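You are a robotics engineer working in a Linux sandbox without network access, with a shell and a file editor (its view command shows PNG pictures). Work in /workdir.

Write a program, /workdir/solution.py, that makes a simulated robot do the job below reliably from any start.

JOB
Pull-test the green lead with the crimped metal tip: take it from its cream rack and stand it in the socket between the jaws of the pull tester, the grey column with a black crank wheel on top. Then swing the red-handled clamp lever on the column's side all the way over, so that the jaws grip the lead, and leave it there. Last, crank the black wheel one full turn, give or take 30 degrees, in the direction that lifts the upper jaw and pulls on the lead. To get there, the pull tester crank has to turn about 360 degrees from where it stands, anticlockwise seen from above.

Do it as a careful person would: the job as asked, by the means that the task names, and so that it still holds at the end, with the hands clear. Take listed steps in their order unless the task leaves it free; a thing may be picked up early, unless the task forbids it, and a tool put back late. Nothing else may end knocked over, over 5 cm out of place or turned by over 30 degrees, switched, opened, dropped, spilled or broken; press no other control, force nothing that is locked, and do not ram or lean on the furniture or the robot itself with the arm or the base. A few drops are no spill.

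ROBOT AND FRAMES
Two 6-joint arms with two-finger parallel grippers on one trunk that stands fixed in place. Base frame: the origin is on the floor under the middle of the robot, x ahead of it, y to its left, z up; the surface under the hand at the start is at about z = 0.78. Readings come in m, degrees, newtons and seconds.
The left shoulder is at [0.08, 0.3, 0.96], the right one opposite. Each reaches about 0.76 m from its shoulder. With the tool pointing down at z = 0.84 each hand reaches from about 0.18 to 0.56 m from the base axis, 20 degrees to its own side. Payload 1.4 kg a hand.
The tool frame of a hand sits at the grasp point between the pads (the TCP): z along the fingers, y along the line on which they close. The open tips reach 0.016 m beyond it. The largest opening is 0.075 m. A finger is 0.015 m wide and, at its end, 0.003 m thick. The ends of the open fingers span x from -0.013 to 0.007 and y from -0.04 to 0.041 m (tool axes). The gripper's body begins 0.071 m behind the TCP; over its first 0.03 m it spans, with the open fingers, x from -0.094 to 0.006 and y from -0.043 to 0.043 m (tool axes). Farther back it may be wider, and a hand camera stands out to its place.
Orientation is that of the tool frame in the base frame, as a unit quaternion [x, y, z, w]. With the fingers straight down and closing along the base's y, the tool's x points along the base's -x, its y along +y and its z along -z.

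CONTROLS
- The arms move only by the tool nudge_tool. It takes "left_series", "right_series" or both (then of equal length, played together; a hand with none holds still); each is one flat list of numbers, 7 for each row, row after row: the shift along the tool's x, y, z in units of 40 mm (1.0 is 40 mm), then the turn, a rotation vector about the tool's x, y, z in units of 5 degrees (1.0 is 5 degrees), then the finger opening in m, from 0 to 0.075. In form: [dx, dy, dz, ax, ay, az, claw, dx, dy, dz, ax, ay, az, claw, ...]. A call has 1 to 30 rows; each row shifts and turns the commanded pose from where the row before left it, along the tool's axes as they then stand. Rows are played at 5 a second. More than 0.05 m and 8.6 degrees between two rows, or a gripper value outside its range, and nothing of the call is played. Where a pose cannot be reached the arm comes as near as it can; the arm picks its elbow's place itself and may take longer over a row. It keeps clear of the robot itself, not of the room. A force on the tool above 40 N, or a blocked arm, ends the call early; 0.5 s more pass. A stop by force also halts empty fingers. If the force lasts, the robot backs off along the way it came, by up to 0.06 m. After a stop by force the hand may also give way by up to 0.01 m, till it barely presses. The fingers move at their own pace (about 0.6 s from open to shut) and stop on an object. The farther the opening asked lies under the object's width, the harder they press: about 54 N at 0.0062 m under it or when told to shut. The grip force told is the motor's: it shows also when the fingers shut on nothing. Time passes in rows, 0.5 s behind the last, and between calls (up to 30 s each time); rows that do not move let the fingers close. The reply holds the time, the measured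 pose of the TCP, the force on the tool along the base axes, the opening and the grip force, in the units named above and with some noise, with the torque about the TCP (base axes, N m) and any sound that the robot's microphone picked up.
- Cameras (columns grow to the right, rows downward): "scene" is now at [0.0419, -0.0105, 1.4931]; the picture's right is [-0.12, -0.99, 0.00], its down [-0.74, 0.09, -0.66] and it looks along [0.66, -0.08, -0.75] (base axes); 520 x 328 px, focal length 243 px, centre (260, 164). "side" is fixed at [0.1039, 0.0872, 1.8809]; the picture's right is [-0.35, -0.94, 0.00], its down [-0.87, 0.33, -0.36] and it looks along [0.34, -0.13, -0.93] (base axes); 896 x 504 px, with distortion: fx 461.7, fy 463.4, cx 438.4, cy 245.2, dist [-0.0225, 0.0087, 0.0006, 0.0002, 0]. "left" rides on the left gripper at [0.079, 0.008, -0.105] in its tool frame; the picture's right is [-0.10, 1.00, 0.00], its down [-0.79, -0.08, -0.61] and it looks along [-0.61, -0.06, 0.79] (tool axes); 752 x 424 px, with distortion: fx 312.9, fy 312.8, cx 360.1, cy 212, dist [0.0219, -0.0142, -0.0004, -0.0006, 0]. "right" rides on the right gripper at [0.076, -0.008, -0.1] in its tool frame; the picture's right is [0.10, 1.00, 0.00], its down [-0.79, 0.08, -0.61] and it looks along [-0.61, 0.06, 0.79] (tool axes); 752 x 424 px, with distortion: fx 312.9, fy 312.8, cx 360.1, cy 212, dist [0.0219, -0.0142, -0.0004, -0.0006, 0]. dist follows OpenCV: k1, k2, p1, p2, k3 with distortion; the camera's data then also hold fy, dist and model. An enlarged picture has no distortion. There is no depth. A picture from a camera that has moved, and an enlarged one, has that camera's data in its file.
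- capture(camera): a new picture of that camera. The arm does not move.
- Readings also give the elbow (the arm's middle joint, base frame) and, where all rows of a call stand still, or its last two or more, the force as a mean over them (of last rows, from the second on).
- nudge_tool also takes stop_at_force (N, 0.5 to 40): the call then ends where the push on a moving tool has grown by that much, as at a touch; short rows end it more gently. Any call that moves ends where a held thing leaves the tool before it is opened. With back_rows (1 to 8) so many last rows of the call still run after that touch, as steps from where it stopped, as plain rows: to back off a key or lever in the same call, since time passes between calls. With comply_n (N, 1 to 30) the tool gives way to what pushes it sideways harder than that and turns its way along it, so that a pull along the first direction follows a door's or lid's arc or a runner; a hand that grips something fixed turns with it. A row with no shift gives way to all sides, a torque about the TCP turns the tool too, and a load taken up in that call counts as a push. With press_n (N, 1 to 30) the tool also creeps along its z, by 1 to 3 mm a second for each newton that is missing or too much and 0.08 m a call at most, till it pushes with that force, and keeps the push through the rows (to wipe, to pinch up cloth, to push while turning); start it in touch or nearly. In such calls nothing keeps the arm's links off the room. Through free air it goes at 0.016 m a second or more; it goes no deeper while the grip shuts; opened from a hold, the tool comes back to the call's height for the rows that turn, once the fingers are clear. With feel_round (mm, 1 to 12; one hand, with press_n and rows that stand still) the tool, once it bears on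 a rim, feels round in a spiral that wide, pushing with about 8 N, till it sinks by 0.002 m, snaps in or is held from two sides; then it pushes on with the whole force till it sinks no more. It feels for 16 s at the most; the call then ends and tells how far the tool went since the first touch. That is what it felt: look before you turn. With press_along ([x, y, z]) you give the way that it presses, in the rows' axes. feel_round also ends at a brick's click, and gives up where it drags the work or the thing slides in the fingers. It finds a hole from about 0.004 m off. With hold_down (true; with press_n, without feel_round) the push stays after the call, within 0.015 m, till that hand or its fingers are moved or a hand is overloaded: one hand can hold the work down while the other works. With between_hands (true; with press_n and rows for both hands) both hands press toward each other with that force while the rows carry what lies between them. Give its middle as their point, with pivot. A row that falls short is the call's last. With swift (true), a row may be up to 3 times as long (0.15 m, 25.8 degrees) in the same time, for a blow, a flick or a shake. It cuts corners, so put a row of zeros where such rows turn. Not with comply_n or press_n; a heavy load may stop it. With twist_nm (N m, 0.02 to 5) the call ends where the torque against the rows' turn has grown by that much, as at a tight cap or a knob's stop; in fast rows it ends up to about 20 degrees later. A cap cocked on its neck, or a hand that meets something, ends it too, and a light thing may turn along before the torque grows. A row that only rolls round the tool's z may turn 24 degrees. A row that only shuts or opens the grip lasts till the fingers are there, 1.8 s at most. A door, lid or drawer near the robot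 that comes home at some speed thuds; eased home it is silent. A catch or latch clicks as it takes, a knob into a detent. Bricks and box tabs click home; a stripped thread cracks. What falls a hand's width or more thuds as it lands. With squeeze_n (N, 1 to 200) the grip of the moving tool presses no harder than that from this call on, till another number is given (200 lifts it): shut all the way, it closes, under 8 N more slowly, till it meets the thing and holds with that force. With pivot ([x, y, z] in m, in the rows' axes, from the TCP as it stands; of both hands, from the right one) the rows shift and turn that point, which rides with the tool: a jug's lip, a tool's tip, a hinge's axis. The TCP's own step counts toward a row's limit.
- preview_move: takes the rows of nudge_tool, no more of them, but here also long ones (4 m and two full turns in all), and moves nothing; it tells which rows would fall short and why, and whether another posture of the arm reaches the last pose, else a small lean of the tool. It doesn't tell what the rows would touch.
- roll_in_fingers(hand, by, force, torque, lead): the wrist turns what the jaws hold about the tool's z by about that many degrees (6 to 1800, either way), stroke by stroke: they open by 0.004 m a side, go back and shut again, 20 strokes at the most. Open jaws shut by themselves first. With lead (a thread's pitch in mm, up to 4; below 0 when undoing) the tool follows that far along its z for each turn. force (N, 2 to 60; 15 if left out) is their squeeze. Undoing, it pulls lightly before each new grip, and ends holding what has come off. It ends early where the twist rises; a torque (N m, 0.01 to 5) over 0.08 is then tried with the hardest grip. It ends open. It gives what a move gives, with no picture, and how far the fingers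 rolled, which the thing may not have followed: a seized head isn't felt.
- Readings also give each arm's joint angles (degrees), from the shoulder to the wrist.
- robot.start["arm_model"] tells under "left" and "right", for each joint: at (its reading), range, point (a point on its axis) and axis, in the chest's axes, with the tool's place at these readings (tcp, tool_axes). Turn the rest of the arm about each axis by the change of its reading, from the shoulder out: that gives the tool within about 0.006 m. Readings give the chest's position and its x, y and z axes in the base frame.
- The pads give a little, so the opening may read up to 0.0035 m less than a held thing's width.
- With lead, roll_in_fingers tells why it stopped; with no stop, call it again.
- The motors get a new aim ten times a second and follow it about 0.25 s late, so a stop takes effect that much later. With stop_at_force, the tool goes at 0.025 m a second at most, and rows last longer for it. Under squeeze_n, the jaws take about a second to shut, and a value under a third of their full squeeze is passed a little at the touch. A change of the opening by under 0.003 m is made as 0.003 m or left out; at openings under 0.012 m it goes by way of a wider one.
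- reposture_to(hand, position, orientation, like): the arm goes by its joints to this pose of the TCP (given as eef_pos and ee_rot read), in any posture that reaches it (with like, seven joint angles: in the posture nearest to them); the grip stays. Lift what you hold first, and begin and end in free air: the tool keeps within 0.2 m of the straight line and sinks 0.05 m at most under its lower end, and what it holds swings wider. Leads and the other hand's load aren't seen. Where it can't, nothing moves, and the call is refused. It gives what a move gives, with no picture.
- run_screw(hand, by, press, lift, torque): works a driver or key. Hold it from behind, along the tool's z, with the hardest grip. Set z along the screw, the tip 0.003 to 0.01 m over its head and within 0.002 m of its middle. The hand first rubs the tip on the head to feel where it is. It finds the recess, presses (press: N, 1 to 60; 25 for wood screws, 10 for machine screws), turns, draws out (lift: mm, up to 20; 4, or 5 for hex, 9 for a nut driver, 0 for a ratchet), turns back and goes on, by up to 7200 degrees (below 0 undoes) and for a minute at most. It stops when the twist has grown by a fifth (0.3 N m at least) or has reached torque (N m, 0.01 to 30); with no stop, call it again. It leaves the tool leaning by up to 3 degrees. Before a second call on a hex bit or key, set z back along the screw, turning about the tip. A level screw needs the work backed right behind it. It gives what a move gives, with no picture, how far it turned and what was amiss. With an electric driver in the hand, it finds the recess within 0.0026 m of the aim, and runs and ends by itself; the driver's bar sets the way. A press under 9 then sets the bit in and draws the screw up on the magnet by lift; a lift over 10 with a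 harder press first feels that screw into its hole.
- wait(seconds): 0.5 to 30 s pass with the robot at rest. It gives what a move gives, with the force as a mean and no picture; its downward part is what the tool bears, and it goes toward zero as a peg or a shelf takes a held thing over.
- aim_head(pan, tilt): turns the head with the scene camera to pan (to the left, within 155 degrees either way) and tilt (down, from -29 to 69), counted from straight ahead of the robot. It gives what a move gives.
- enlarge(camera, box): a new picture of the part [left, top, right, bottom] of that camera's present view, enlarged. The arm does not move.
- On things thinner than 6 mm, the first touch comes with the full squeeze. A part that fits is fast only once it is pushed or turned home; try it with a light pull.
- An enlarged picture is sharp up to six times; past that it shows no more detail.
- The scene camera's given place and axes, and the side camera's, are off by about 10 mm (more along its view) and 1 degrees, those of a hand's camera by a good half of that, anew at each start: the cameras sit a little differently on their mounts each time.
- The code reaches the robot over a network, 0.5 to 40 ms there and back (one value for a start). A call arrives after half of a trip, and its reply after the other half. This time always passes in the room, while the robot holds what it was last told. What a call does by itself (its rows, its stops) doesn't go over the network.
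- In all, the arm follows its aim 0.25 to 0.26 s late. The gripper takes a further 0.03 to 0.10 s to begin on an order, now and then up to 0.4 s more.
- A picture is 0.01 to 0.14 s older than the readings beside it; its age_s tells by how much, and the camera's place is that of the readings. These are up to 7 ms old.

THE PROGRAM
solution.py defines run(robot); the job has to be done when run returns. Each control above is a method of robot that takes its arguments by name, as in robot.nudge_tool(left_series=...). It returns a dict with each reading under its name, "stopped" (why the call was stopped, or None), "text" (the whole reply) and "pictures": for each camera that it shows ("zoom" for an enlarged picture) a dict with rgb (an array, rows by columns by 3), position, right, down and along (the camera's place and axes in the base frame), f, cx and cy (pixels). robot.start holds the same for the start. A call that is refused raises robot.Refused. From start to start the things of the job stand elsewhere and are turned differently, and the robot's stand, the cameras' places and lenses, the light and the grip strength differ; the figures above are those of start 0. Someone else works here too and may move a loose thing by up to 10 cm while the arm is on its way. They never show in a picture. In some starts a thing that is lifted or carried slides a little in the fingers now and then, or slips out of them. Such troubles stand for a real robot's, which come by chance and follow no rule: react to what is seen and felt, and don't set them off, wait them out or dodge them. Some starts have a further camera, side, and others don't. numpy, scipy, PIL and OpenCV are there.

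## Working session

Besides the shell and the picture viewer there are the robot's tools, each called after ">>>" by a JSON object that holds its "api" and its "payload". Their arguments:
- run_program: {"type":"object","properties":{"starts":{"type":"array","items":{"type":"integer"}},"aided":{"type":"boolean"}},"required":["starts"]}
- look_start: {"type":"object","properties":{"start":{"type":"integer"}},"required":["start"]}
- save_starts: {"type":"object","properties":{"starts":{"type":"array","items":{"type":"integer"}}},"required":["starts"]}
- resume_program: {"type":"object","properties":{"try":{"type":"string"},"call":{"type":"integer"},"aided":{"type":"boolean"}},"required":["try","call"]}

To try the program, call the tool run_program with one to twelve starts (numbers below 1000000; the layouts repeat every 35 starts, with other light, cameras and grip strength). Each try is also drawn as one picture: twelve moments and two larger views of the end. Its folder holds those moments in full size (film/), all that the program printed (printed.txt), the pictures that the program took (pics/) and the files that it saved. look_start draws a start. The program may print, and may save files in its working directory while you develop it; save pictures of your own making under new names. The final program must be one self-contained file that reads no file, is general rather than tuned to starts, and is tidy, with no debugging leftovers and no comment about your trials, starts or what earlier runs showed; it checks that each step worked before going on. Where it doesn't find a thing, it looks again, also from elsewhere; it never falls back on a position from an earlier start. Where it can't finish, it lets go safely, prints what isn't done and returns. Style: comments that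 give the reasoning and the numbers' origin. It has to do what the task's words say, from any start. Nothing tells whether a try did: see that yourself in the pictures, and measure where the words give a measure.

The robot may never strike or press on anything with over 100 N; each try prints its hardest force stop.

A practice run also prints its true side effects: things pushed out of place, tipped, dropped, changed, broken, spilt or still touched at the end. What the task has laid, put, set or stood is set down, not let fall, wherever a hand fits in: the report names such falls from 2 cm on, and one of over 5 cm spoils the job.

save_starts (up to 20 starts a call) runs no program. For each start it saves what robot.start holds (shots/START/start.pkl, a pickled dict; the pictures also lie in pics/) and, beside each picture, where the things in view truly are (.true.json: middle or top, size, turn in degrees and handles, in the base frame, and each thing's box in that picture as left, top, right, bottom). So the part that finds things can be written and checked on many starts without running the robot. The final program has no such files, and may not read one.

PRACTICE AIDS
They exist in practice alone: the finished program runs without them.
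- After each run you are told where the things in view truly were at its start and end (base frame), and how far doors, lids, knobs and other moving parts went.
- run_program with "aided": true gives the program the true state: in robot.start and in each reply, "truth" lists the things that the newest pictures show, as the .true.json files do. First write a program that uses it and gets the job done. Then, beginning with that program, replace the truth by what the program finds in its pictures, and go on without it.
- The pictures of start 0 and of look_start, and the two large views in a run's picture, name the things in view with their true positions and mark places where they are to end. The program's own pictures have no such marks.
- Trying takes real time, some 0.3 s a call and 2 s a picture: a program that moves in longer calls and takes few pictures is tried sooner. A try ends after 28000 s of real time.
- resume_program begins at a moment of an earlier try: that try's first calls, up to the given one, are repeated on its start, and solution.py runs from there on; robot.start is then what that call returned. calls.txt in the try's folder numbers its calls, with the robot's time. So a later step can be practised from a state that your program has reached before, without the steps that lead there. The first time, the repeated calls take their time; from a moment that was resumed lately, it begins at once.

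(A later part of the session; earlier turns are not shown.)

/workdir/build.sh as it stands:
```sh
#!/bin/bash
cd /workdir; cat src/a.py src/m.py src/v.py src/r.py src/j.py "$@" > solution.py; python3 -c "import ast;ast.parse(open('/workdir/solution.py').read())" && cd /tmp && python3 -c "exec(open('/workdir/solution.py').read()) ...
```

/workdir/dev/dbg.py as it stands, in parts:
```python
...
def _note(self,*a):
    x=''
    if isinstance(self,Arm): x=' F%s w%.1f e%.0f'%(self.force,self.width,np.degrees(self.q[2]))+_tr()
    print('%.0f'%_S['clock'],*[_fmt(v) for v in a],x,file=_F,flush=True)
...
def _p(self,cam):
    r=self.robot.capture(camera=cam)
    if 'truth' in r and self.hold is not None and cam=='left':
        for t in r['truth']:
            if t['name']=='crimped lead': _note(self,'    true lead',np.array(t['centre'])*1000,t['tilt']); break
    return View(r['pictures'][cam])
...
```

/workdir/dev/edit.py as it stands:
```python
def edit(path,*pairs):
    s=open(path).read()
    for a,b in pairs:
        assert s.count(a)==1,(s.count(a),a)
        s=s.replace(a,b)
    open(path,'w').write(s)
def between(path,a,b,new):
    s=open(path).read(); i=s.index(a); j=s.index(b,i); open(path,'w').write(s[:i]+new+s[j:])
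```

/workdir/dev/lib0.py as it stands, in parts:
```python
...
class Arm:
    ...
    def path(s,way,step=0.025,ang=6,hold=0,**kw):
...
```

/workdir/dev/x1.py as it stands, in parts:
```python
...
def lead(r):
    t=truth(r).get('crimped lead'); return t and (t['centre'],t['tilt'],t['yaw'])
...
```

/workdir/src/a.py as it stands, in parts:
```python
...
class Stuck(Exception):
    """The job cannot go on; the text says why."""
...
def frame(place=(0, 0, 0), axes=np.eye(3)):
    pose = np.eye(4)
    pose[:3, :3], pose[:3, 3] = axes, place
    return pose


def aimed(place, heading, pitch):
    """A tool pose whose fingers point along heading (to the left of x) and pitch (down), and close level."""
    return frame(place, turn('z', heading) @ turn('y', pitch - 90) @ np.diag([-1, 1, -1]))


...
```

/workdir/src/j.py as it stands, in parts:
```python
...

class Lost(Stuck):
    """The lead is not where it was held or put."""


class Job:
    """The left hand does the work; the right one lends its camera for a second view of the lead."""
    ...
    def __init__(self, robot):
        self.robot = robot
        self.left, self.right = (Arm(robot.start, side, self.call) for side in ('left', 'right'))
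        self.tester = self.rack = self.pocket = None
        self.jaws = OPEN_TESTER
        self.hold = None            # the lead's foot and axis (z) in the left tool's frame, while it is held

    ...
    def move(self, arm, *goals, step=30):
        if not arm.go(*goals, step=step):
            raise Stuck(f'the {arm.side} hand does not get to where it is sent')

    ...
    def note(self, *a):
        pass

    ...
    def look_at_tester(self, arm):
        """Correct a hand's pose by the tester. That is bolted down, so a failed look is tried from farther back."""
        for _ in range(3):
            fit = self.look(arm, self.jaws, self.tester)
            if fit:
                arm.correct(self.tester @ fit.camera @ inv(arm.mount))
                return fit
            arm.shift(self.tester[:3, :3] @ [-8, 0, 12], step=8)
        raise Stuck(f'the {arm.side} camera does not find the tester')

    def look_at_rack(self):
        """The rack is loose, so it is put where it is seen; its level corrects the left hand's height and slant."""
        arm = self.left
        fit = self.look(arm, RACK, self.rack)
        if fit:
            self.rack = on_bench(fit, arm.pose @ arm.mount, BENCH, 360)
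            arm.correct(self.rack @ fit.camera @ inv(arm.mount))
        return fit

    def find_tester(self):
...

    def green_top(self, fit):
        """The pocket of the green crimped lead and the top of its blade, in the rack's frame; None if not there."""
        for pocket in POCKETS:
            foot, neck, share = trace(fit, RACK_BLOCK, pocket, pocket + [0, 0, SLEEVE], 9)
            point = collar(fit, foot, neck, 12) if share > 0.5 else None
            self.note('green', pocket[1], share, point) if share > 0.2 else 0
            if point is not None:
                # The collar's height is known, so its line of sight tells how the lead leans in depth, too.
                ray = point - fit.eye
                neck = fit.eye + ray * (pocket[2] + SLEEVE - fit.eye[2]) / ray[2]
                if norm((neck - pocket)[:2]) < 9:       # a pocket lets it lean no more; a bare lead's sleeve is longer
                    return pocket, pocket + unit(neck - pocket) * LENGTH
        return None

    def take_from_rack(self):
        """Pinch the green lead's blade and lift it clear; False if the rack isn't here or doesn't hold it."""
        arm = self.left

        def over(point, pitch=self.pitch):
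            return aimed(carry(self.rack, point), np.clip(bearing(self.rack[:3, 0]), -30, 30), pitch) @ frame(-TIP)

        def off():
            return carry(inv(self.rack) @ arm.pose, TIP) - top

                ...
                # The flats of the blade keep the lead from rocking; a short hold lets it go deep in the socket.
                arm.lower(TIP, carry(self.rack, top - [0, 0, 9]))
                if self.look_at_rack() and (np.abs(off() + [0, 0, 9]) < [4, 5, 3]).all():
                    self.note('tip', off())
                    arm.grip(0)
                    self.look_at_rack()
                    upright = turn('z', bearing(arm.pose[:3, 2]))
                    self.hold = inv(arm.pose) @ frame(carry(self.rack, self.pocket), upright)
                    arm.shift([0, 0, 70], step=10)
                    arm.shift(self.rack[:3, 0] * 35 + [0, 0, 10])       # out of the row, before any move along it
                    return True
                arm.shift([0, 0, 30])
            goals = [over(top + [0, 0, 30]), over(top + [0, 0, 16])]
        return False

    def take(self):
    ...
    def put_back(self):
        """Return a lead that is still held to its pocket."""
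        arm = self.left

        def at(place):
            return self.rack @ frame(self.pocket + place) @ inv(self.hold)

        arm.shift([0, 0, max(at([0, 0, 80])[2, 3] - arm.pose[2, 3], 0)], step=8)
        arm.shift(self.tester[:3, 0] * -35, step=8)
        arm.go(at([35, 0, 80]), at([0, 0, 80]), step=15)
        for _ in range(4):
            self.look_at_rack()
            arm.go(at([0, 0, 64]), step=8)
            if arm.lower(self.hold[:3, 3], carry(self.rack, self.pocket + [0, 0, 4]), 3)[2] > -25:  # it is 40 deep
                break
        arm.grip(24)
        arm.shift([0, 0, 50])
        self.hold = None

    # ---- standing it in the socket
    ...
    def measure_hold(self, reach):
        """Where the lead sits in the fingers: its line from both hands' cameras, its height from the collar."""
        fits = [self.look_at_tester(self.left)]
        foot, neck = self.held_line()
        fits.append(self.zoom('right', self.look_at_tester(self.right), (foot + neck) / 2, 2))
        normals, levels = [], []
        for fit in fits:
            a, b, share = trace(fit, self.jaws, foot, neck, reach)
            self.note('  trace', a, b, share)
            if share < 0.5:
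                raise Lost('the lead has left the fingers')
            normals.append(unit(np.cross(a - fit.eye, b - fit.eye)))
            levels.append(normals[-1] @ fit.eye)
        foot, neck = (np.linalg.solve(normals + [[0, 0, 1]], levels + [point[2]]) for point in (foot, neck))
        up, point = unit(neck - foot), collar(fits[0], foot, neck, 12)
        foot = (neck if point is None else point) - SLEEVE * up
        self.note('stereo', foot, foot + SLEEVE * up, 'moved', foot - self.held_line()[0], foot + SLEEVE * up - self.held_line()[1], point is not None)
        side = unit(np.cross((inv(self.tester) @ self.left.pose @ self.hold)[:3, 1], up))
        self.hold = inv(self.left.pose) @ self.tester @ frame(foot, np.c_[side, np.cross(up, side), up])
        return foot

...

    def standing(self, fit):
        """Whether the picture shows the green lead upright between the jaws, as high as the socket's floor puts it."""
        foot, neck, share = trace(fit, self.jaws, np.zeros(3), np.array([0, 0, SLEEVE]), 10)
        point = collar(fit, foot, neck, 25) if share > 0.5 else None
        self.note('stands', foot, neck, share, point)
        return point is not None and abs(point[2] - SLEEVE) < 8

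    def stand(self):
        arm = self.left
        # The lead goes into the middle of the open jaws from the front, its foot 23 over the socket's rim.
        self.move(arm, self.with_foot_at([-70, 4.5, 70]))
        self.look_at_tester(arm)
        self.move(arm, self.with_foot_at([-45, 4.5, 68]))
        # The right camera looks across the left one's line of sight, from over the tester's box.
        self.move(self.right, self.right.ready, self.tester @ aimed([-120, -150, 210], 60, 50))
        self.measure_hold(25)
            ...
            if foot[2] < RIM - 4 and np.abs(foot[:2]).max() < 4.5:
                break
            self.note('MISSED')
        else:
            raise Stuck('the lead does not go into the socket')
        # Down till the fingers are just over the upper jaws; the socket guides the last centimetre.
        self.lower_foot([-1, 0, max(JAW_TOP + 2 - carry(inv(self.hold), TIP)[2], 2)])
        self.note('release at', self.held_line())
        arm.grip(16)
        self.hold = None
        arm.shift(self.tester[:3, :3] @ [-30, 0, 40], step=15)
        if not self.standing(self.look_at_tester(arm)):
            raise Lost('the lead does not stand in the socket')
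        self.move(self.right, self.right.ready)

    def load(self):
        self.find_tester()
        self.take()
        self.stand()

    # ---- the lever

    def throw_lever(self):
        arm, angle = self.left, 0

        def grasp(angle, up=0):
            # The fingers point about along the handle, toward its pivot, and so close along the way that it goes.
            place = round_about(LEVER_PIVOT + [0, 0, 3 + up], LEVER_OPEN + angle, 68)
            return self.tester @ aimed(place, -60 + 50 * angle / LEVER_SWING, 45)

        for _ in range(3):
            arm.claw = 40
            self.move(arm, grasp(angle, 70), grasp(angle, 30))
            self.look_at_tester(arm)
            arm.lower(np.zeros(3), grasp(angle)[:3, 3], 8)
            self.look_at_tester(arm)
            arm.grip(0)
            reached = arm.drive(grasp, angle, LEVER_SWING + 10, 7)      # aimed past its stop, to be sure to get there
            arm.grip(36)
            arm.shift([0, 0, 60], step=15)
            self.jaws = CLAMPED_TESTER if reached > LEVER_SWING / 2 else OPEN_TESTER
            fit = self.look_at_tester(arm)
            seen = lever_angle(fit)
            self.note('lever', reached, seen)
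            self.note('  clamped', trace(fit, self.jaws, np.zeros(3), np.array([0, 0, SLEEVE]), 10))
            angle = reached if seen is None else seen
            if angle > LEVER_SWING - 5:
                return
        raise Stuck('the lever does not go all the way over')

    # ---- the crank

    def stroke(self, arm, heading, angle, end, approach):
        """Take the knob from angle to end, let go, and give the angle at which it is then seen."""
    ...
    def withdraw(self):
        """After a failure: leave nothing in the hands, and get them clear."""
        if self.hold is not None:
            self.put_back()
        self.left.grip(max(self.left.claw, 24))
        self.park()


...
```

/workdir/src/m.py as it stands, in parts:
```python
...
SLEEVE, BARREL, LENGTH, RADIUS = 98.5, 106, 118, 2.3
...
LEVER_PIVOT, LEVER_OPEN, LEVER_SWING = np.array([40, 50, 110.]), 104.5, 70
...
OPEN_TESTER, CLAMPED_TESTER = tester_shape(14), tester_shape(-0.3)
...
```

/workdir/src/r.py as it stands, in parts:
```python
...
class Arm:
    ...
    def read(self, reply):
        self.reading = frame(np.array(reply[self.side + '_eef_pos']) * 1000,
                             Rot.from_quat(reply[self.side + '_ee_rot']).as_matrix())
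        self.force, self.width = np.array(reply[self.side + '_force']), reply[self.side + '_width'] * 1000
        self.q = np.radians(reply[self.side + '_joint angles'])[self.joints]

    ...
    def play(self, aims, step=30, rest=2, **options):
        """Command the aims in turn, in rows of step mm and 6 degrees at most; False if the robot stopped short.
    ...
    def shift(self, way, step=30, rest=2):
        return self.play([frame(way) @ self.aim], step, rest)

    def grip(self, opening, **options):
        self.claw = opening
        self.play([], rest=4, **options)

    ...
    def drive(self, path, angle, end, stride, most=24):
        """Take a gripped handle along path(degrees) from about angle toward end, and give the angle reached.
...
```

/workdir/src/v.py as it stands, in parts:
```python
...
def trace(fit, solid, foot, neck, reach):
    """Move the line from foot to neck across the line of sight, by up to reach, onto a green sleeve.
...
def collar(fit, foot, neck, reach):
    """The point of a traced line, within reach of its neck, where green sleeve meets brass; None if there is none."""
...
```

```bash
cd /workdir && ls runs | grep 024; for d in runs/024_*; do [ -f $d/log.txt ] || echo nolog $d; done; python3 dev/stats.py 024
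```

```text
024_start257
024_start332
024_start35027
024_start487
024_start700000
024_start875006
 257 slide 1.4 look 0.29/18 cal 0.62 sv 0.43 0.61 0.44 tip [ 0.2 -0.2 -7.1] foot [-2.4  0.9 54.5] rel 12.3 collar 97.9 push 18 F 25 (0, 0, 0, 0)
 332 slide 1.1 look 0.26/18 cal 0.61 sv 0.42 0.51 0.45 tip [ 0.2 -0.9 -8.1] foot [-1.3 -0.3 55.8] rel 13.3 collar 99.1 push 15 F 22 (0, 0, 0, 0)
 487 slide 0.7 look 0.29/18 cal 0.60 sv 0.48 0.60 0.46 tip [ 1.  -0.  -8.5] foot [-1.8  0.6 55.1] rel 12.2 collar 98.4 push 18 F 22 (0, 0, 0, 0)
35027 slide 2.2 look 0.28/18 cal 0.60 sv 0.47 0.61 0.47 tip [ 1.3 -0.8 -8.4] foot [-0.9  1.4 53.2] rel 13.3 collar 99.3 push 21 F 28 (0, 1, 0, 0)
700000 slide 1.5 look 0.24/18 cal 0.63 sv 0.48 0.55 0.49 tip [ 0.6 -0.2 -7.6] foot [-0.5  1.  55.2] rel 13.3 collar 99.3 push 22 F 30 (0, 0, 0, 0)
875006 slide 1.1 look 0.28/18 cal 0.61 sv 0.45 0.59 0.45 tip [ 0.3 -0.4 -8.2] foot [-1.1  1.1 54.7] rel 12.8 collar 98.4 push 17 F 21 (0, 0, 0, 0)
```

```bash
cd /workdir && grep -B6 -A6 "!! st" runs/024_start35027/log.txt | cut -c1-260; for d in runs/02*; do grep -H "!!" $d/log.txt | grep -v "heard: click *$" | cut -c1-260; done | head -30
```

```text
186 drive -47.00 4.27  F[-4.4 -0.7  0.6] w17.4 e32
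188 drive -41.00 5.50  F[-3.4 -3.1  1.9] w17.4 e33
189 drive -35.00 6.72  F[ 2.9 -8.1  3.5] w17.4 e33
190 drive -29.00 8.05  F[-3.9 -6.7  1.4] w17.4 e33
192 drive -23.00 9.37  F[-4.3 -8.1 -0.6] w17.4 e32
193 drive -17.00 10.77  F[-12.8  -4.5  -0.9] w17.4 e33
195 !! stopped in row 4 (left hand): the arm was blocked (hand on something o  
199 knob -17.00 (-18.00 44.00)  F[ 0.6 -0.5  0.5] w49.7 e32
201 go left True [ 704.4   72.9 1077.4] [-0.3  5.7  2.4  0.  -0.3  2.2]  F[-7.1  2.6 -2. ] w49.7 e37
202 stroke -18.00 27.14 [-0.7 -2.3 -4.3  2.6  5.2 -2.6] 
205 drive -20.00 0  F[0.6 0.6 0.6] w17.8 e35
207 drive -19.00 3.36  F[-0.6 -1.9  0.7] w17.4 e35
208 drive -16.00 6.03  F[ 4.3 -5.5  2.2] w17.4 e35
runs/020_start19/log.txt:134 !! stopped in row 4 (left hand): the arm was blocked (hand on something o  
runs/020_start19/log.txt:172 !!  left hand out of reach, approached as far as the arm can: row 1 (row 1: the arm is stretched; short by 0.0 m and 4.0 degrees) 
runs/024_start35027/log.txt:195 !! stopped in row 4 (left hand): the arm was blocked (hand on something o  
```

```bash
cd /workdir && for d in runs/023_* runs/024_*; do echo -n "$(basename $d) "; grep stereo $d/log.txt | sed 's/.*moved//; s/True//' | tr -d '\n' | tr -s ' '; echo; done; ls runs/024_start257; tail -3 runs/024_start257/calls.txt | cut -c1-200
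```

```text
023_start1  [ 0.1 -0.5 -0.1] [-0.2 0.1 -0.1] [-0.9 0.1 0. ] [-0.1 0. -0. ] [-0.1 0. 0.1] [-0.1 0.1 0.1] 
023_start11  [ 0.8 1.3 -0.2] [-0.2 1.6 -0.2] [-0.6 0. 0. ] [ 0. -0. -0.] [-0.2 -1.3 -0.1] [ 0.2 -0.2 -0.1] 
023_start14  [-0.2 -0.4 -0.1] [-0.2 -0.4 -0.1] [-0.9 -0. 0. ] [-0.2 0.1 -0. ] [0.7 0.1 0.1] [-0.1 -0. 0.1] 
023_start15  [-0. 0.5 -0.2] [ 0.1 0.4 -0.2] [-1. 0. 0.1] [-0.3 -0. 0.1] [-0.2 -1. 0.1] [-0.2 -0.1 0.1] 
023_start16  [-0.1 0.1 0. ] [-0.2 0.9 -0. ] [-0.5 0. 0.1] [-0.2 0. 0.1] [-0. 0.2 -0. ] [-0.1 -0. -0. ] 
023_start18  [-0.1 0.5 -0.2] [-0. 1.2 -0.2] [-0.7 0.1 0.1] [-0.2 -0. 0.1] [-0.5 0. 0. ] [-0.2 0.1 -0. ] 
023_start2  [-0.3 -0.8 0.1] [-0.5 0.2 0.1] [-1.1 0. -0. ] [ 0.1 -0. -0. ] [ 0. 0.1 -0. ] [ 0.1 -0.1 -0. ] 
023_start3  [-0. -2.5 -0.1] [-0.1 -0.7 -0.1] [-0.9 -0.1 0.1] [-0.2 0. 0.1] [-0.4 0.1 0. ] [-0. -0. -0.] 
023_start4  [-0. -1. -0.1] [-0.3 0.2 -0.1] [-0.6 0. -0.1] [ 0.2 -0. -0.1] [-0.2 0. 0.1] [-0.2 0. 0.1] 
023_start5  [ 0.4 -0.6 -0.2] [ 0.2 -0.1 -0.2] [-1.1 -0.1 0.1] [-0.3 0.1 0.1] [-0.5 -0.1 0.1] [-0.2 -0. 0.1] 
023_start7  [ 1.2 -1.7 -0.1] [ 0. -0.3 -0.1] [-0.6 0.1 -0.1] [-0. -0.1 -0.1] [-0.3 0.1 0.1] [0.1 0. 0.1] 
023_start9  [-0.1 -0.4 -0.1] [ 0.2 0.1 -0.1] [-0.9 0.1 0.2] [-0.5 0. 0.2] [-0.5 -0. 0.1] [-0.3 0. 0.1] 
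024_start257  [ 0. -1.3 0.1] [-0.4 -0.2 0.1] [-0.9 0.1 -0. ] [-0.1 0. -0. ] [ 0. -1.4 0.2] [-0.3 -0.3 0.2] 
024_start332  [-0.6 0. -0. ] [-0.3 0.2 -0. ] [-0.6 0.1 -0.1] [ 0.4 -0.1 -0.1] [-1.1 0. 0.1] [-0.2 0.1 0.1] 
024_start35027  [ 2.2 -1.4 -0.1] [ 0.1 -0.6 -0.1] [-0.5 0.9 -0. ] [-0. 0.2 -0. ] [-0.1 -0.6 0.1] [-0.1 -0.2 0.1] 
024_start487  [ 0. -0.7 0.1] [-0.4 -0.1 0.1] [-0.7 -0. 0. ] [-0. 0.1 -0. ] [-0.1 0.1 -0. ] [-0.2 0. -0. ] 
024_start700000  [-0.4 -1.5 -0.1] [-0.2 0.3 -0.1] [-0.8 0.2 -0.1] [ 0.1 -0.1 -0.1] [-0.4 0.1 0.2] [-0.3 -0. 0.2] 
024_start875006  [ 0. -1.1 0.3] [-0.6 -0.4 0.3] [-0.6 0. -0. ] [ 0. -0. -0.] [ 0.3 -0.1 -0.1] [ 0.1 -0. -0.1] 
calls.txt
film
film.png
log.txt
pics
printed.txt
solution.py
220 334.4 s aim_head
221 334.4 s capture
222 337.3 s enlarge
```

```bash
cd /workdir && for s in 332 700000; do awk '/stands/{f=1} f{print} /clamped/{exit}' runs/024_start$s/log.txt | grep -v "lower\|look\| go " | cut -c1-110; done
```

```text
94 stands [-0.  -0.2 -0. ] [ 0.4  5.7 98.5] 1.00 [ 0.4  5.8 99.1] 
116 drive 1 0  F[-1.4  2.4  0.9] w22.7 e100
117 drive 16 0.00  F[2.2 1.  5.2] w18.5 e106
119 drive 29 0.00  F[ 2.1 -0.8  3.6] w18.5 e112
120 drive 41 0.00  F[ 3.1 -0.8  3.9] w18.5 e115
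122 drive 51 0.00  F[ 1.3 -0.3  2.4] w18.5 e115
123 drive 59 0.00  F[-3.5  4.6  0.5] w18.5 e114
124 drive 66 0.00  F[-2.7  5.7  0.3] w18.5 e111
126 !!  heard: click 
126 drive 71 0.00  F[-3.5  4.7  0.3] w18.5 e108
127 drive 73 2.23  F[-3.3  6.8  1.1] w18.5 e105
128 drive 74 5.11  F[-3.8 10.5  0.7] w18.5 e104
130 drive 75 7.74  F[-2.9 13.4  1.5] w18.5 e103
132 drive 77 10.29  F[-3.6 16.7  1. ] w18.5 e102
133 drive 77 12.43  F[-3.2 16.6  0.9] w18.5 e102
135 drive 78 14.08  F[-3.4 18.7  1.6] w18.7 e102
136 drive 78 15.44  F[-3.  21.4  1.6] w18.7 e102
145 lever 73 70.00 
145   clamped ([-1.2 -2.7  0. ] [-0.5 -1.2 98.5] 1.00) 
95 stands [-0.  -0.1  0. ] [-0.1 -0.7 98.5] 0.98 [-0.1 -0.8 99.3] 
116 drive 2 0  F[0.7 2.9 2.5] w23.0 e86
118 drive 16 0.00  F[0.3 0.8 3.3] w18.6 e88
119 drive 26 0.00  F[-1.4  1.5  2.3] w18.6 e96
121 drive 33 0.00  F[ 2.7 -0.2  2.8] w18.6 e100
122 drive 39 0.00  F[1.6 0.6 1.7] w18.6 e102
123 drive 44 0.48  F[ 1.8 -1.   2. ] w18.6 e103
125 drive 48 1.62  F[2.3 0.6 1.7] w18.6 e104
126 drive 51 2.90  F[-0.1  1.6  0.9] w18.6 e104
127 drive 54 4.47  F[2.5 3.5 1.7] w18.6 e104
129 drive 57 6.10  F[0.  5.6 0.2] w18.6 e104
130 drive 60 7.61  F[0.3 6.3 0.1] w18.6 e104
132 drive 63 9.36  F[-4.2 10.5 -2. ] w18.6 e104
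133 drive 66 10.95  F[-2.8 10.7 -1. ] w18.6 e103
134 !!  heard: click 
134 drive 69 12.83  F[-4.7 14.6 -1.3] w18.6 e102
136 drive 69 16.19  F[-3.  16.9  0.7] w18.6 e101
137 drive 70 18.95  F[-3.1 21.   1.2] w18.6 e100
139 drive 71 21.68  F[-5.8 24.9  1.7] w18.6 e100
140 drive 72 21.68  F[-6.2 29.2 -1. ] w18.7 e100
150 lever 65 70.00 
150   clamped ([-1.  -2.1  0. ] [-0.5 -1.1 98.5] 1.00) 
```

```bash
cd /workdir && for d in runs/023_* runs/024_*; do echo -n "$(basename $d) "; grep -A1 "heard: click" $d/log.txt | grep drive | head -1 | cut -c1-70; done; python3 - <<'E'
import pickle,numpy as np,glob
f=sorted(glob.glob('/workdir/shots/*/start.pkl'))[0]
s=pickle.load(open(f,'rb'))
m=s['arm_model']['left']; print(np.array(m['range']).T, m['at']); print(np.array(m['axis'])); print(np.array(m['point']))
E
```

```text
023_start1 124 drive 70 2.23  F[-8.6  6.7  1.2] w18.6 e90
023_start11 128 drive 72 3.70  F[-5.6  5.8  0.7] w18.5 e96
023_start14 125 drive 70 1.48  F[-5.5  3.5  1.9] w18.5 e103
023_start15 124 drive 72 0.18  F[-4.8  5.7  1.8] w18.5 e104
023_start16 127 drive 68 4.85  F[-4.7  5.8 -0.1] w18.6 e98
023_start18 124 drive 71 2.85  F[-4.9  5.5  0.5] w18.5 e97
023_start2 133 drive 70 5.28  F[-5.6  7.9  1.2] w18.5 e102
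023_start3 123 drive 74 0.00  F[-5.9  5.   3.2] w18.4 e105
023_start4 122 drive 74 1.31  F[-4.9  6.8 -0.6] w18.7 e101
023_start5 129 drive 70 7.56  F[-7.7 10.   3.3] w18.6 e106
023_start7 131 drive 68 5.48  F[-4.4  7.4  0.1] w18.5 e104
023_start9 129 drive 70 2.73  F[-4.7  5.8  0.8] w18.5 e103
024_start257 125 drive 71 1.36  F[-3.2  3.2  0.2] w18.5 e105
024_start332 126 drive 71 0.00  F[-3.5  4.7  0.3] w18.5 e108
024_start35027 130 drive 70 8.85  F[-6.3 10.5 -0.5] w18.5 e98
024_start487 126 drive 72 1.47  F[-5.6  5.4  2.7] w18.9 e102
024_start700000 134 drive 69 12.83  F[-4.7 14.6 -1.3] w18.6 e102
024_start875006 124 drive 71 0.42  F[-4.6  4.7 -0.9] w18.6 e106
[[-148.  -88.    0.    2.  -88.    2. -118.]
 [ 173.  118.    0.  175.   88.  178.  118.]] [0.17, 7.94, 0.0, 118.15, 54.89, 90.24, -0.44]
[[ 0.      0.     -1.    ]
 [ 0.0029  1.      0.    ]
 [ 0.      0.      0.    ]
 [ 0.0029  1.      0.    ]
 [ 0.0029  1.      0.    ]
 [ 0.9999 -0.0029 -0.0172]
 [ 0.0172 -0.0043  0.9998]]
[[ 0.06    0.3    -0.0409]
 [ 0.08    0.2999  0.    ]
 [ 0.08    0.2999  0.    ]
 [ 0.1165  0.2998  0.2615]
 [ 0.3498  0.2991  0.1656]
 [ 0.388   0.2991  0.091 ]
 [ 0.3479  0.2993  0.0563]]
```

```bash
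cd /workdir && mkdir -p old/c4 && cp src/*.py old/c4/ && python3 - <<'E'
import sys; sys.path.insert(0,'dev')
from edit import *
J='src/j.py'
edit(J,('''class Lost(Stuck):
    """The lead is not where it was held or put."""


''',''),
("raise Lost('the lead has left the fingers')","raise Stuck('the lead is not seen under the fingers')"))
between(J,'    def standing(self, fit):','    def stand(self):','''    def standing(self):
        """Whether the green lead stands between the jaws; it is looked at from two sides before the answer is no."""
        for place, heading in (([-45, 0, 177], self.heading), ([-55, 20, 170], self.heading - 15)):
            self.move(self.left, self.tester @ aimed(place, heading, self.pitch))
            fit = self.look_at_tester(self.left)
            foot, neck, share = trace(fit, self.jaws, np.zeros(3), np.array([0, 0, SLEEVE]), 10)
            point = collar(fit, foot, neck, 25)
            self.note('stands', foot, neck, share, point)
            # The collar's height tells that the foot is on the socket's floor; shut jaws hide it.
            if share > 0.5 and (self.jaws is CLAMPED_TESTER or point is not None and abs(point[2] - SLEEVE) < 8):
                return True
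        return False

''')
between(J,'        if not self.standing(self.look_at_tester(arm)):','    # ---- the lever','''
    def load(self):
        """After a slip or a miss the hands start afresh: the lead may then be in the socket, or in the rack."""
        self.find_tester()
        for _ in range(3):
            self.take()
            try:
                self.stand()
            except Stuck as trouble:
                print(f'Starting afresh, as {trouble}.')
                self.withdraw()
            if self.standing():
                self.move(self.right, self.right.ready)
                return
        raise Stuck('the lead does not come to stand between the jaws')

''')
edit(J,('''        for _ in range(3):
            arm.claw = 40
''','''        for force in (24, 30, 30):      # a lever may need 25 N; only a second try goes beyond that
            arm.claw = 40
'''),
("reached = arm.drive(grasp, angle, LEVER_SWING + 10, 7)      # aimed past its stop, to be sure to get there",
 "reached = arm.drive(grasp, angle, LEVER_SWING + 10, 7, force)       # past its stop, to be sure to get there"),
("            self.note('  clamped', trace(fit, self.jaws, np.zeros(3), np.array([0, 0, SLEEVE]), 10))\n",""),
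('''            if angle > LEVER_SWING - 5:
                return
        raise Stuck('the lever does not go all the way over')
''','''            if angle > LEVER_SWING - 5:
                break
        else:
            raise Stuck('the lever does not go all the way over')
        if not self.standing():
            raise Stuck('the lead is not seen in the shut jaws')
'''),
('''        if self.hold is not None:
            self.put_back()
        self.left.grip(max(self.left.claw, 24))
''','''        if self.holding():
            self.put_back()
        self.left.grip(max(self.left.claw, 24))
'''),
('''        arm.shift([0, 0, 50])
        self.hold = None
''','''        arm.shift([0, 0, 50])
'''),
('''        arm.grip(16)
        self.hold = None
''','''        arm.grip(16)
'''),
('''    def green_top(self, fit):''','''    def holding(self):
        """Shut on the blade the pads give, but stay more than half a millimetre apart; on nothing they meet."""
        return self.hold is not None and self.left.claw == 0 and 0.3 < self.left.width < 8

    def green_top(self, fit):'''),
("# the lead's foot and axis (z) in the left tool's frame, while it is held","# the lead's foot and axis (z) in the left tool's frame"),
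)
E
sed -i "s/if 'truth' in r and self.hold is not None and cam=='left':/if 'truth' in r and self.holding() and cam=='left':/" dev/dbg.py
cat > dev/exp4.py <<'E'

# injected troubles; the mode is chosen by the order of the starts in a call
import os
_MODES=open('/workdir/dev/modes.txt').read().split()
def _next_mode():
    import fcntl
    with open('/workdir/dev/counter.txt','r+') as f:
        fcntl.flock(f,fcntl.LOCK_EX); n=int(f.read() or 0); f.seek(0); f.write(str(n+1)); f.truncate()
    return _MODES[n%len(_MODES)]
E
python3 -c "print(1)"; cat runs/024_start257/printed.txt
```

```text
1
Done: the lead is clamped in the tester, and the crank has made one turn.
```

```bash
cd /workdir && python3 - <<'E'
import sys; sys.path.insert(0,'dev')
from edit import *
J='src/j.py'
edit(J,('''        return self.hold is not None and self.left.claw == 0 and 0.3 < self.left.width < 8
''','''        return self.hold is not None and self.left.width > 0.3
'''),
("# the lead's foot and axis (z) in the left tool's frame","# the lead's foot and axis (z) in the left tool's frame, while it is held"),
('''        arm.grip(16)
''','''        arm.grip(16)
        self.hold = None
'''),
('''            self.put_back()
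        self.left.grip''','''            self.put_back()
        self.hold = None
        self.left.grip'''),
('''                    arm.shift([0, 0, 70], step=10)
                    arm.shift(self.rack[:3, 0] * 35 + [0, 0, 10])       # out of the row, before any move along it
''',''),
('''"""Pinch the green lead's blade and lift it clear; False if the rack isn't here or doesn't hold it."""''',
 '''"""Pinch the green lead's blade; False if the rack isn't here or doesn't hold that lead."""'''),
('''        arm = self.left
        # The lead goes into the middle''','''        arm = self.left
        # Out of its pocket, which is 40 deep, and out of the row before any move along it.
        if not (arm.shift([0, 0, 70], step=10) and arm.shift(self.rack[:3, 0] * 35 + [0, 0, 10]) and self.holding()):
            raise Stuck('the lead has not come along with the fingers')
        # The lead goes into the middle'''),
)
s=open(J).read().replace('take_from_rack','pinch_in_rack'); open(J,'w').write(s)
E
cat > dev/exp4.py <<'E'

# injected troubles
_st={'n':0,'m':0,'moved':0}
def _drop(job):
    a=job.left; a.claw=12; a.play([],rest=3); a.claw=0; a.play([],rest=4); _note(a,'DROPPED')
_pin=Job.pinch_in_rack
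def _pinch(self):
    if not _st['moved']:
        _st['moved']=1
        t=(self.left.reading[0,3]*1000%1 + self.tester[0,3])%6.28
        d=100*np.array([np.cos(t),np.sin(t),0]); d[0]=-abs(d[0]) if self.tester[0,3]-self.rack[0,3]<180 else d[0]
        self.rack=frame(d)@self.rack; _note(self,'RACK OFFSET',d)
    return _pin(self)
Job.pinch_in_rack=_pinch
_stand=Job.stand
def _stand2(self):
    _st['n']+=1; _st['m']=0
    if _st['n']==1:
        self.left.shift([0,0,25],step=10); _drop(self)
    return _stand(self)
Job.stand=_stand2
_mh=Job.measure_hold
def _mh2(self,reach):
    _st['m']+=1
    if _st['n']==2 and _st['m']==3: raise Stuck('injected')
    if _st['n']==3 and _st['m']==3: _drop(self)
    return _mh(self,reach)
Job.measure_hold=_mh2
def _end(self): raise Stuck('end of experiment')
Job.crank=_end
E
./build.sh dev/dbg.py dev/exp4.py && echo ok
```

```text
ok
```

>>> {"api": "run_program", "payload": {"starts": [0,16,19,5], "aided": true}}

```text
start 0: the program ran to its end; ended at 346 s after 228 calls; force stops 0; side effects: none; picture: runs/025_start0/film.png
truly, at the start (base frame, m): crimped lead middle [0.267, -0.04, 0.847], turned -180.0 degrees; pull tester lead socket top [0.51, 0.02, 0.8], turned -90.0 degrees; pull tester clamp lever middle [0.541, 0.106, 0.91], turned to 0.0 degrees (shut 0.0, open 70.0); pull tester crank middle [0.605, 0.015, 1.032], turned to -0.0 degrees (shut 0.0, open 360.0); parts bin middle [0.33, -0.33, 0.802], turned -90.0 degrees; terminal reel middle [0.33, 0.22, 0.791], turned -1.0 degrees; bare lead middle [0.33, 0.42, 0.847], turned 0.0 degrees; crimped lead middle [0.267, -0.16, 0.847], turned 180.0 degrees; crimping machine start button middle [0.471, 0.349, 0.843], slid to -0.0 (shut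 0.0, open 0.004); crimped lead middle [0.267, -0.12, 0.847], turned 180.0 degrees; pull tester zero button middle [0.471, -0.195, 0.843], slid to -0.0 (shut 0.0, open 0.004); crimping machine power switch middle [0.468, 0.407, 0.84], turned to -0.0 degrees (shut 0.0, open 90.0); bare lead middle [0.33, 0.5, 0.847], turned 0.0 degrees; lead rack middle [0.33, 0.5, 0.804], turned -90.0 degrees; sleeved lead middle [0.33, -0.52, 0.847], turned 0.0 degrees; crimped lead middle [0.267, -0.08, 0.847], turned 180.0 degrees
truly, at the end (base frame, m): crimped lead middle [0.512, 0.018, 0.859], turned -180.0 degrees; pull tester lead socket top [0.51, 0.02, 0.8], turned -90.0 degrees; pull tester clamp lever middle [0.513, 0.074, 0.91], turned to 70.0 degrees (shut 0.0, open 70.0); pull tester crank middle [0.605, 0.015, 1.032], turned to -0.0 degrees (shut 0.0, open 360.0); bare lead middle [0.33, 0.42, 0.847], turned 0.0 degrees; parts bin middle [0.33, -0.33, 0.802], turned -90.0 degrees; crimped lead middle [0.267, -0.16, 0.847], turned 180.0 degrees; terminal reel middle [0.33, 0.22, 0.791], turned -1.0 degrees; crimping machine start button middle [0.471, 0.349, 0.843], slid to -0.0 (shut 0.0, open 0.004); crimped lead middle [0.267, -0.12, 0.847], turned 180.0 degrees; bare lead middle [0.33, 0.5, 0.847], turned 0.0 degrees; crimping machine power switch middle [0.468, 0.407, 0.84], turned to -0.0 degrees (shut 0.0, open 90.0); pull tester zero button middle [0.471, -0.195, 0.843], slid to -0.0 (shut 0.0, open 0.004); crimped lead middle [0.267, -0.08, 0.847], turned 180.0 degrees; lead rack middle [0.33, 0.5, 0.804], turned -90.0 degrees; sleeved lead middle [0.33, -0.52, 0.847], turned 0.0 degrees
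truly, parts that move: pull tester clamp lever turns from 0 (shut) to 70 (open) degrees: 0 at the start, 0 to 70 on the way, 70 at the end; pull tester crank turns from 0 (shut) to 360 (open) degrees: -0 at the start, -0 to -0 on the way, -0 at the end; crimping machine start button slides from 0 (shut) to 4 (open) mm: -0 at the start, -0 to -0 on the way, -0 at the end; pull tester zero button slides from 0 (shut) to 4 (open) mm: -0 at the start, -0 to -0 on the way, -0 at the end; crimping machine power switch turns from 0 (shut) to 90 (open) degrees: -0 at the start, -0 to -0 on the way, -0 at the end; pull tester upper jaw slides from 0 (shut) to 18 (open) mm: 0 at the start, 0 to 14.4 on the way, 14.4 at the end; pull tester lead nut slides from 0 (shut) to 40 (open) mm: -0 at the start, -0 to -0 on the way, -0 at the end; pull tester pulling head slides from 0 (shut) to 42 (open) mm: 0 at the start, 0 to 0 on the way, -0 at the end
Starting afresh, as the lead has not come along with the fingers.
Starting afresh, as injected.
Not done (end of experiment): the crank has not made its one turn

start 16: the program ran to its end; ended at 357 s after 239 calls; force stops 0; side effects: none; picture: runs/025_start16/film.png
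truly, at the start (base frame, m): crimped lead middle [0.46, 0.01, 0.847], turned -180.0 degrees; pull tester lead socket top [0.56, 0.07, 0.8], turned -90.0 degrees; pull tester clamp lever middle [0.591, 0.156, 0.91], turned to 0.0 degrees (shut 0.0, open 70.0); pull tester crank middle [0.655, 0.065, 1.032], turned to -0.0 degrees (shut 0.0, open 360.0); parts bin middle [0.38, -0.28, 0.802], turned -90.0 degrees; terminal reel middle [0.38, 0.27, 0.791], turned -1.0 degrees; sleeved lead middle [0.38, -0.47, 0.847], turned 0.0 degrees; bare lead middle [0.38, 0.47, 0.847], turned 0.0 degrees; crimping machine power switch middle [0.518, 0.457, 0.84], turned to -0.0 degrees (shut 0.0, open 90.0); pull tester zero button middle [0.521, -0.145, 0.843], slid to -0.0 (shut 0.0, open 0.004); crimped lead middle [0.46, -0.11, 0.847], turned 180.0 degrees; sleeved lead middle [0.38, -0.51, 0.847], turned 0.0 degrees; crimped lead middle [0.46, -0.07, 0.847], turned 180.0 degrees; sleeved lead middle [0.38, -0.55, 0.847], turned 0.0 degrees; pull tester power switch middle [0.518, -0.087, 0.84], turned to -0.0 degrees (shut 0.0, open 90.0); bare lead middle [0.38, 0.55, 0.847], turned 0.0 degrees
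truly, at the end (base frame, m): crimped lead middle [0.558, 0.068, 0.859], turned 144.0 degrees; pull tester lead socket top [0.56, 0.07, 0.8], turned -90.0 degrees; pull tester clamp lever middle [0.563, 0.124, 0.91], turned to 70.0 degrees (shut 0.0, open 70.0); pull tester crank middle [0.655, 0.065, 1.032], turned to -0.0 degrees (shut 0.0, open 360.0); parts bin middle [0.38, -0.28, 0.802], turned -90.0 degrees; terminal reel middle [0.38, 0.27, 0.791], turned -1.0 degrees; crimping machine start button middle [0.521, 0.399, 0.843], slid to -0.0 (shut 0.0, open 0.004); sleeved lead middle [0.38, -0.47, 0.847], turned 0.0 degrees; bare lead middle [0.38, 0.47, 0.847], turned 0.0 degrees; pull tester zero button middle [0.521, -0.145, 0.843], slid to -0.0 (shut 0.0, open 0.004); crimped lead middle [0.46, -0.11, 0.847], turned -180.0 degrees; crimping machine power switch middle [0.518, 0.457, 0.84], turned to -0.0 degrees (shut 0.0, open 90.0); sleeved lead middle [0.38, -0.51, 0.847], turned 0.0 degrees; crimped lead middle [0.46, -0.07, 0.847], turned -180.0 degrees; pull tester upper jaw middle [0.561, 0.078, 0.907], slid to 0.0144 (shut 0.0, open 0.018); sleeved lead middle [0.38, -0.55, 0.847], turned 0.0 degrees
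truly, parts that move: pull tester clamp lever turns from 0 (shut) to 70 (open) degrees: 0 at the start, 0 to 70 on the way, 70 at the end; pull tester crank turns from 0 (shut) to 360 (open) degrees: -0 at the start, -0 to -0 on the way, -0 at the end; crimping machine power switch turns from 0 (shut) to 90 (open) degrees: -0 at the start, -0 to -0 on the way, -0 at the end; pull tester zero button slides from 0 (shut) to 4 (open) mm: -0 at the start, -0 to -0 on the way, -0 at the end; pull tester power switch turns from 0 (shut) to 90 (open) degrees: -0 at the start, -0 to -0 on the way, -0 at the end; pull tester upper jaw slides from 0 (shut) to 18 (open) mm: 0 at the start, 0 to 14.4 on the way, 14.4 at the end; pull tester lead nut slides from 0 (shut) to 40 (open) mm: -0 at the start, -0 to -0 on the way, -0 at the end; pull tester pulling head slides from 0 (shut) to 42 (open) mm: 0 at the start, 0 to 0.2 on the way, -0 at the end
Starting afresh, as the lead has not come along with the fingers.
Starting afresh, as injected.
Not done (end of experiment): the crank has not made its one turn

start 19: the program ran to its end; ended at 318 s after 208 calls; force stops 0; side effects: none; picture: runs/025_start19/film.png
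truly, at the start (base frame, m): crimped lead middle [0.43, -0.005, 0.847], turned -180.0 degrees; pull tester lead socket top [0.61, 0.02, 0.8], turned -90.0 degrees; pull tester clamp lever middle [0.641, 0.106, 0.91], turned to 0.0 degrees (shut 0.0, open 70.0); pull tester crank middle [0.705, 0.015, 1.032], turned to -0.0 degrees (shut 0.0, open 360.0); parts bin middle [0.43, -0.33, 0.802], turned -90.0 degrees; bare lead middle [0.43, 0.42, 0.847], turned 0.0 degrees; terminal reel middle [0.43, 0.22, 0.791], turned -1.0 degrees; crimped lead middle [0.43, -0.125, 0.847], turned 180.0 degrees; crimping machine start button middle [0.571, 0.349, 0.843], slid to -0.0 (shut 0.0, open 0.004); bare lead middle [0.43, 0.5, 0.847], turned 0.0 degrees; crimping machine power switch middle [0.568, 0.407, 0.84], turned to -0.0 degrees (shut 0.0, open 90.0); pull tester zero button middle [0.571, -0.195, 0.843], slid to -0.0 (shut 0.0, open 0.004); lead rack middle [0.43, 0.5, 0.804], turned -90.0 degrees; crimped lead middle [0.43, -0.085, 0.847], turned 180.0 degrees; sleeved lead middle [0.43, -0.52, 0.847], turned 0.0 degrees; pull tester power switch middle [0.568, -0.137, 0.84], turned to -0.0 degrees (shut 0.0, open 90.0)
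truly, at the end (base frame, m): crimped lead middle [0.612, 0.018, 0.859], turned -180.0 degrees; pull tester lead socket top [0.61, 0.02, 0.8], turned -90.0 degrees; pull tester clamp lever middle [0.613, 0.074, 0.91], turned to 70.0 degrees (shut 0.0, open 70.0); pull tester crank middle [0.705, 0.015, 1.032], turned to -0.0 degrees (shut 0.0, open 360.0); parts bin middle [0.43, -0.33, 0.802], turned -90.0 degrees; terminal reel middle [0.43, 0.22, 0.791], turned -1.0 degrees; bare lead middle [0.43, 0.42, 0.847], turned 0.0 degrees; crimped lead middle [0.429, -0.125, 0.847], turned -179.0 degrees; crimping machine start button middle [0.571, 0.349, 0.843], slid to -0.0 (shut 0.0, open 0.004); pull tester zero button middle [0.571, -0.195, 0.843], slid to -0.0 (shut 0.0, open 0.004); sleeved lead middle [0.43, -0.52, 0.847], turned 0.0 degrees; crimping machine power switch middle [0.568, 0.407, 0.84], turned to -0.0 degrees (shut 0.0, open 90.0); crimped lead middle [0.429, -0.085, 0.847], turned -179.0 degrees; bare lead middle [0.43, 0.5, 0.847], turned 0.0 degrees; crimped lead middle [0.427, 0.035, 0.847], turned -179.0 degrees; pull tester power switch middle [0.568, -0.137, 0.84], turned to -0.0 degrees (shut 0.0, open 90.0)
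truly, parts that move: pull tester clamp lever turns from 0 (shut) to 70 (open) degrees: 0 at the start, 0 to 70 on the way, 70 at the end; pull tester crank turns from 0 (shut) to 360 (open) degrees: -0 at the start, -0 to -0 on the way, -0 at the end; crimping machine start button slides from 0 (shut) to 4 (open) mm: -0 at the start, -0 to -0 on the way, -0 at the end; crimping machine power switch turns from 0 (shut) to 90 (open) degrees: -0 at the start, -0 to -0 on the way, -0 at the end; pull tester zero button slides from 0 (shut) to 4 (open) mm: -0 at the start, -0 to -0 on the way, -0 at the end; pull tester power switch turns from 0 (shut) to 90 (open) degrees: -0 at the start, -0 to -0 on the way, -0 at the end; pull tester upper jaw slides from 0 (shut) to 18 (open) mm: 0 at the start, 0 to 14.4 on the way, 14.4 at the end; pull tester lead nut slides from 0 (shut) to 40 (open) mm: -0 at the start, -0 to -0 on the way, -0 at the end
Starting afresh, as the lead has not come along with the fingers.
Starting afresh, as injected.
Not done (end of experiment): the crank has not made its one turn

start 5: the program ran to its end; ended at 332 s after 248 calls; force stops 0; side effects: puller clamp was not taken as far as it goes; picture: runs/025_start5/film.png
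truly, at the start (base frame, m): crimped lead middle [0.33, 0.123, 0.847], turned -180.0 degrees; pull tester lead socket top [0.51, 0.07, 0.8], turned -90.0 degrees; pull tester clamp lever middle [0.541, 0.156, 0.91], turned to 0.0 degrees (shut 0.0, open 70.0); pull tester crank middle [0.605, 0.065, 1.032], turned to -0.0 degrees (shut 0.0, open 360.0); terminal reel middle [0.33, 0.27, 0.791], turned -1.0 degrees; parts bin middle [0.33, -0.28, 0.802], turned -90.0 degrees; crimped lead middle [0.33, 0.163, 0.847], turned 180.0 degrees; pull tester zero button middle [0.471, -0.145, 0.843], slid to -0.0 (shut 0.0, open 0.004); bare lead middle [0.33, 0.47, 0.847], turned 0.0 degrees; sleeved lead middle [0.33, -0.47, 0.847], turned 0.0 degrees; crimped lead middle [0.33, 0.083, 0.847], turned 180.0 degrees; lead rack middle [0.33, 0.083, 0.804], turned 90.0 degrees; pull tester power switch middle [0.468, -0.087, 0.84], turned to -0.0 degrees (shut 0.0, open 90.0); crimping machine power switch middle [0.468, 0.457, 0.84], turned to -0.0 degrees (shut 0.0, open 90.0); bare lead middle [0.33, 0.55, 0.847], turned 0.0 degrees; crimped lead middle [0.33, 0.043, 0.847], turned 180.0 degrees
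truly, at the end (base frame, m): crimped lead middle [0.405, 0.119, 0.782], turned 134.0 degrees; pull tester lead socket top [0.51, 0.07, 0.8], turned -90.0 degrees; pull tester clamp lever middle [0.541, 0.156, 0.91], turned to 0.0 degrees (shut 0.0, open 70.0); pull tester crank middle [0.605, 0.065, 1.032], turned to -0.0 degrees (shut 0.0, open 360.0); terminal reel middle [0.33, 0.27, 0.791], turned -1.0 degrees; crimped lead middle [0.328, 0.163, 0.847], turned -179.0 degrees; parts bin middle [0.33, -0.28, 0.802], turned -90.0 degrees; pull tester zero button middle [0.471, -0.145, 0.843], slid to -0.0 (shut 0.0, open 0.004); sleeved lead middle [0.33, -0.47, 0.847], turned 0.0 degrees; crimping machine start button middle [0.471, 0.399, 0.843], slid to -0.0 (shut 0.0, open 0.004); pull tester power switch middle [0.468, -0.087, 0.84], turned to -0.0 degrees (shut 0.0, open 90.0); crimped lead middle [0.329, 0.083, 0.847], turned -179.0 degrees; sleeved lead middle [0.33, -0.51, 0.847], turned 0.0 degrees; crimping machine power switch middle [0.468, 0.457, 0.84], turned to -0.0 degrees (shut 0.0, open 90.0); bare lead middle [0.33, 0.55, 0.847], turned 0.0 degrees; lead rack middle [0.329, 0.083, 0.804], turned 91.0 degrees
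truly, parts that move: pull tester clamp lever turns from 0 (shut) to 70 (open) degrees: 0 at the start, 0 to 0 on the way, 0 at the end; pull tester crank turns from 0 (shut) to 360 (open) degrees: -0 at the start, -0 to -0 on the way, -0 at the end; pull tester zero button slides from 0 (shut) to 4 (open) mm: -0 at the start, -0 to -0 on the way, -0 at the end; pull tester power switch turns from 0 (shut) to 90 (open) degrees: -0 at the start, -0 to -0 on the way, -0 at the end; crimping machine power switch turns from 0 (shut) to 90 (open) degrees: -0 at the start, -0 to -0 on the way, -0 at the end; pull tester upper jaw slides from 0 (shut) to 18 (open) mm: 0 at the start, 0 to 0 on the way, 0 at the end; pull tester lead nut slides from 0 (shut) to 40 (open) mm: -0 at the start, -0 to -0 on the way, -0 at the end; pull tester pulling head slides from 0 (shut) to 42 (open) mm: 0 at the start, 0 to 0 on the way, 0 at the end
Starting afresh, as the lead has not come along with the fingers.
Starting afresh, as injected.
Not done (the green crimped lead is not found): the lead is not in the socket; the lever is not over; the crank has not made its one turn
```

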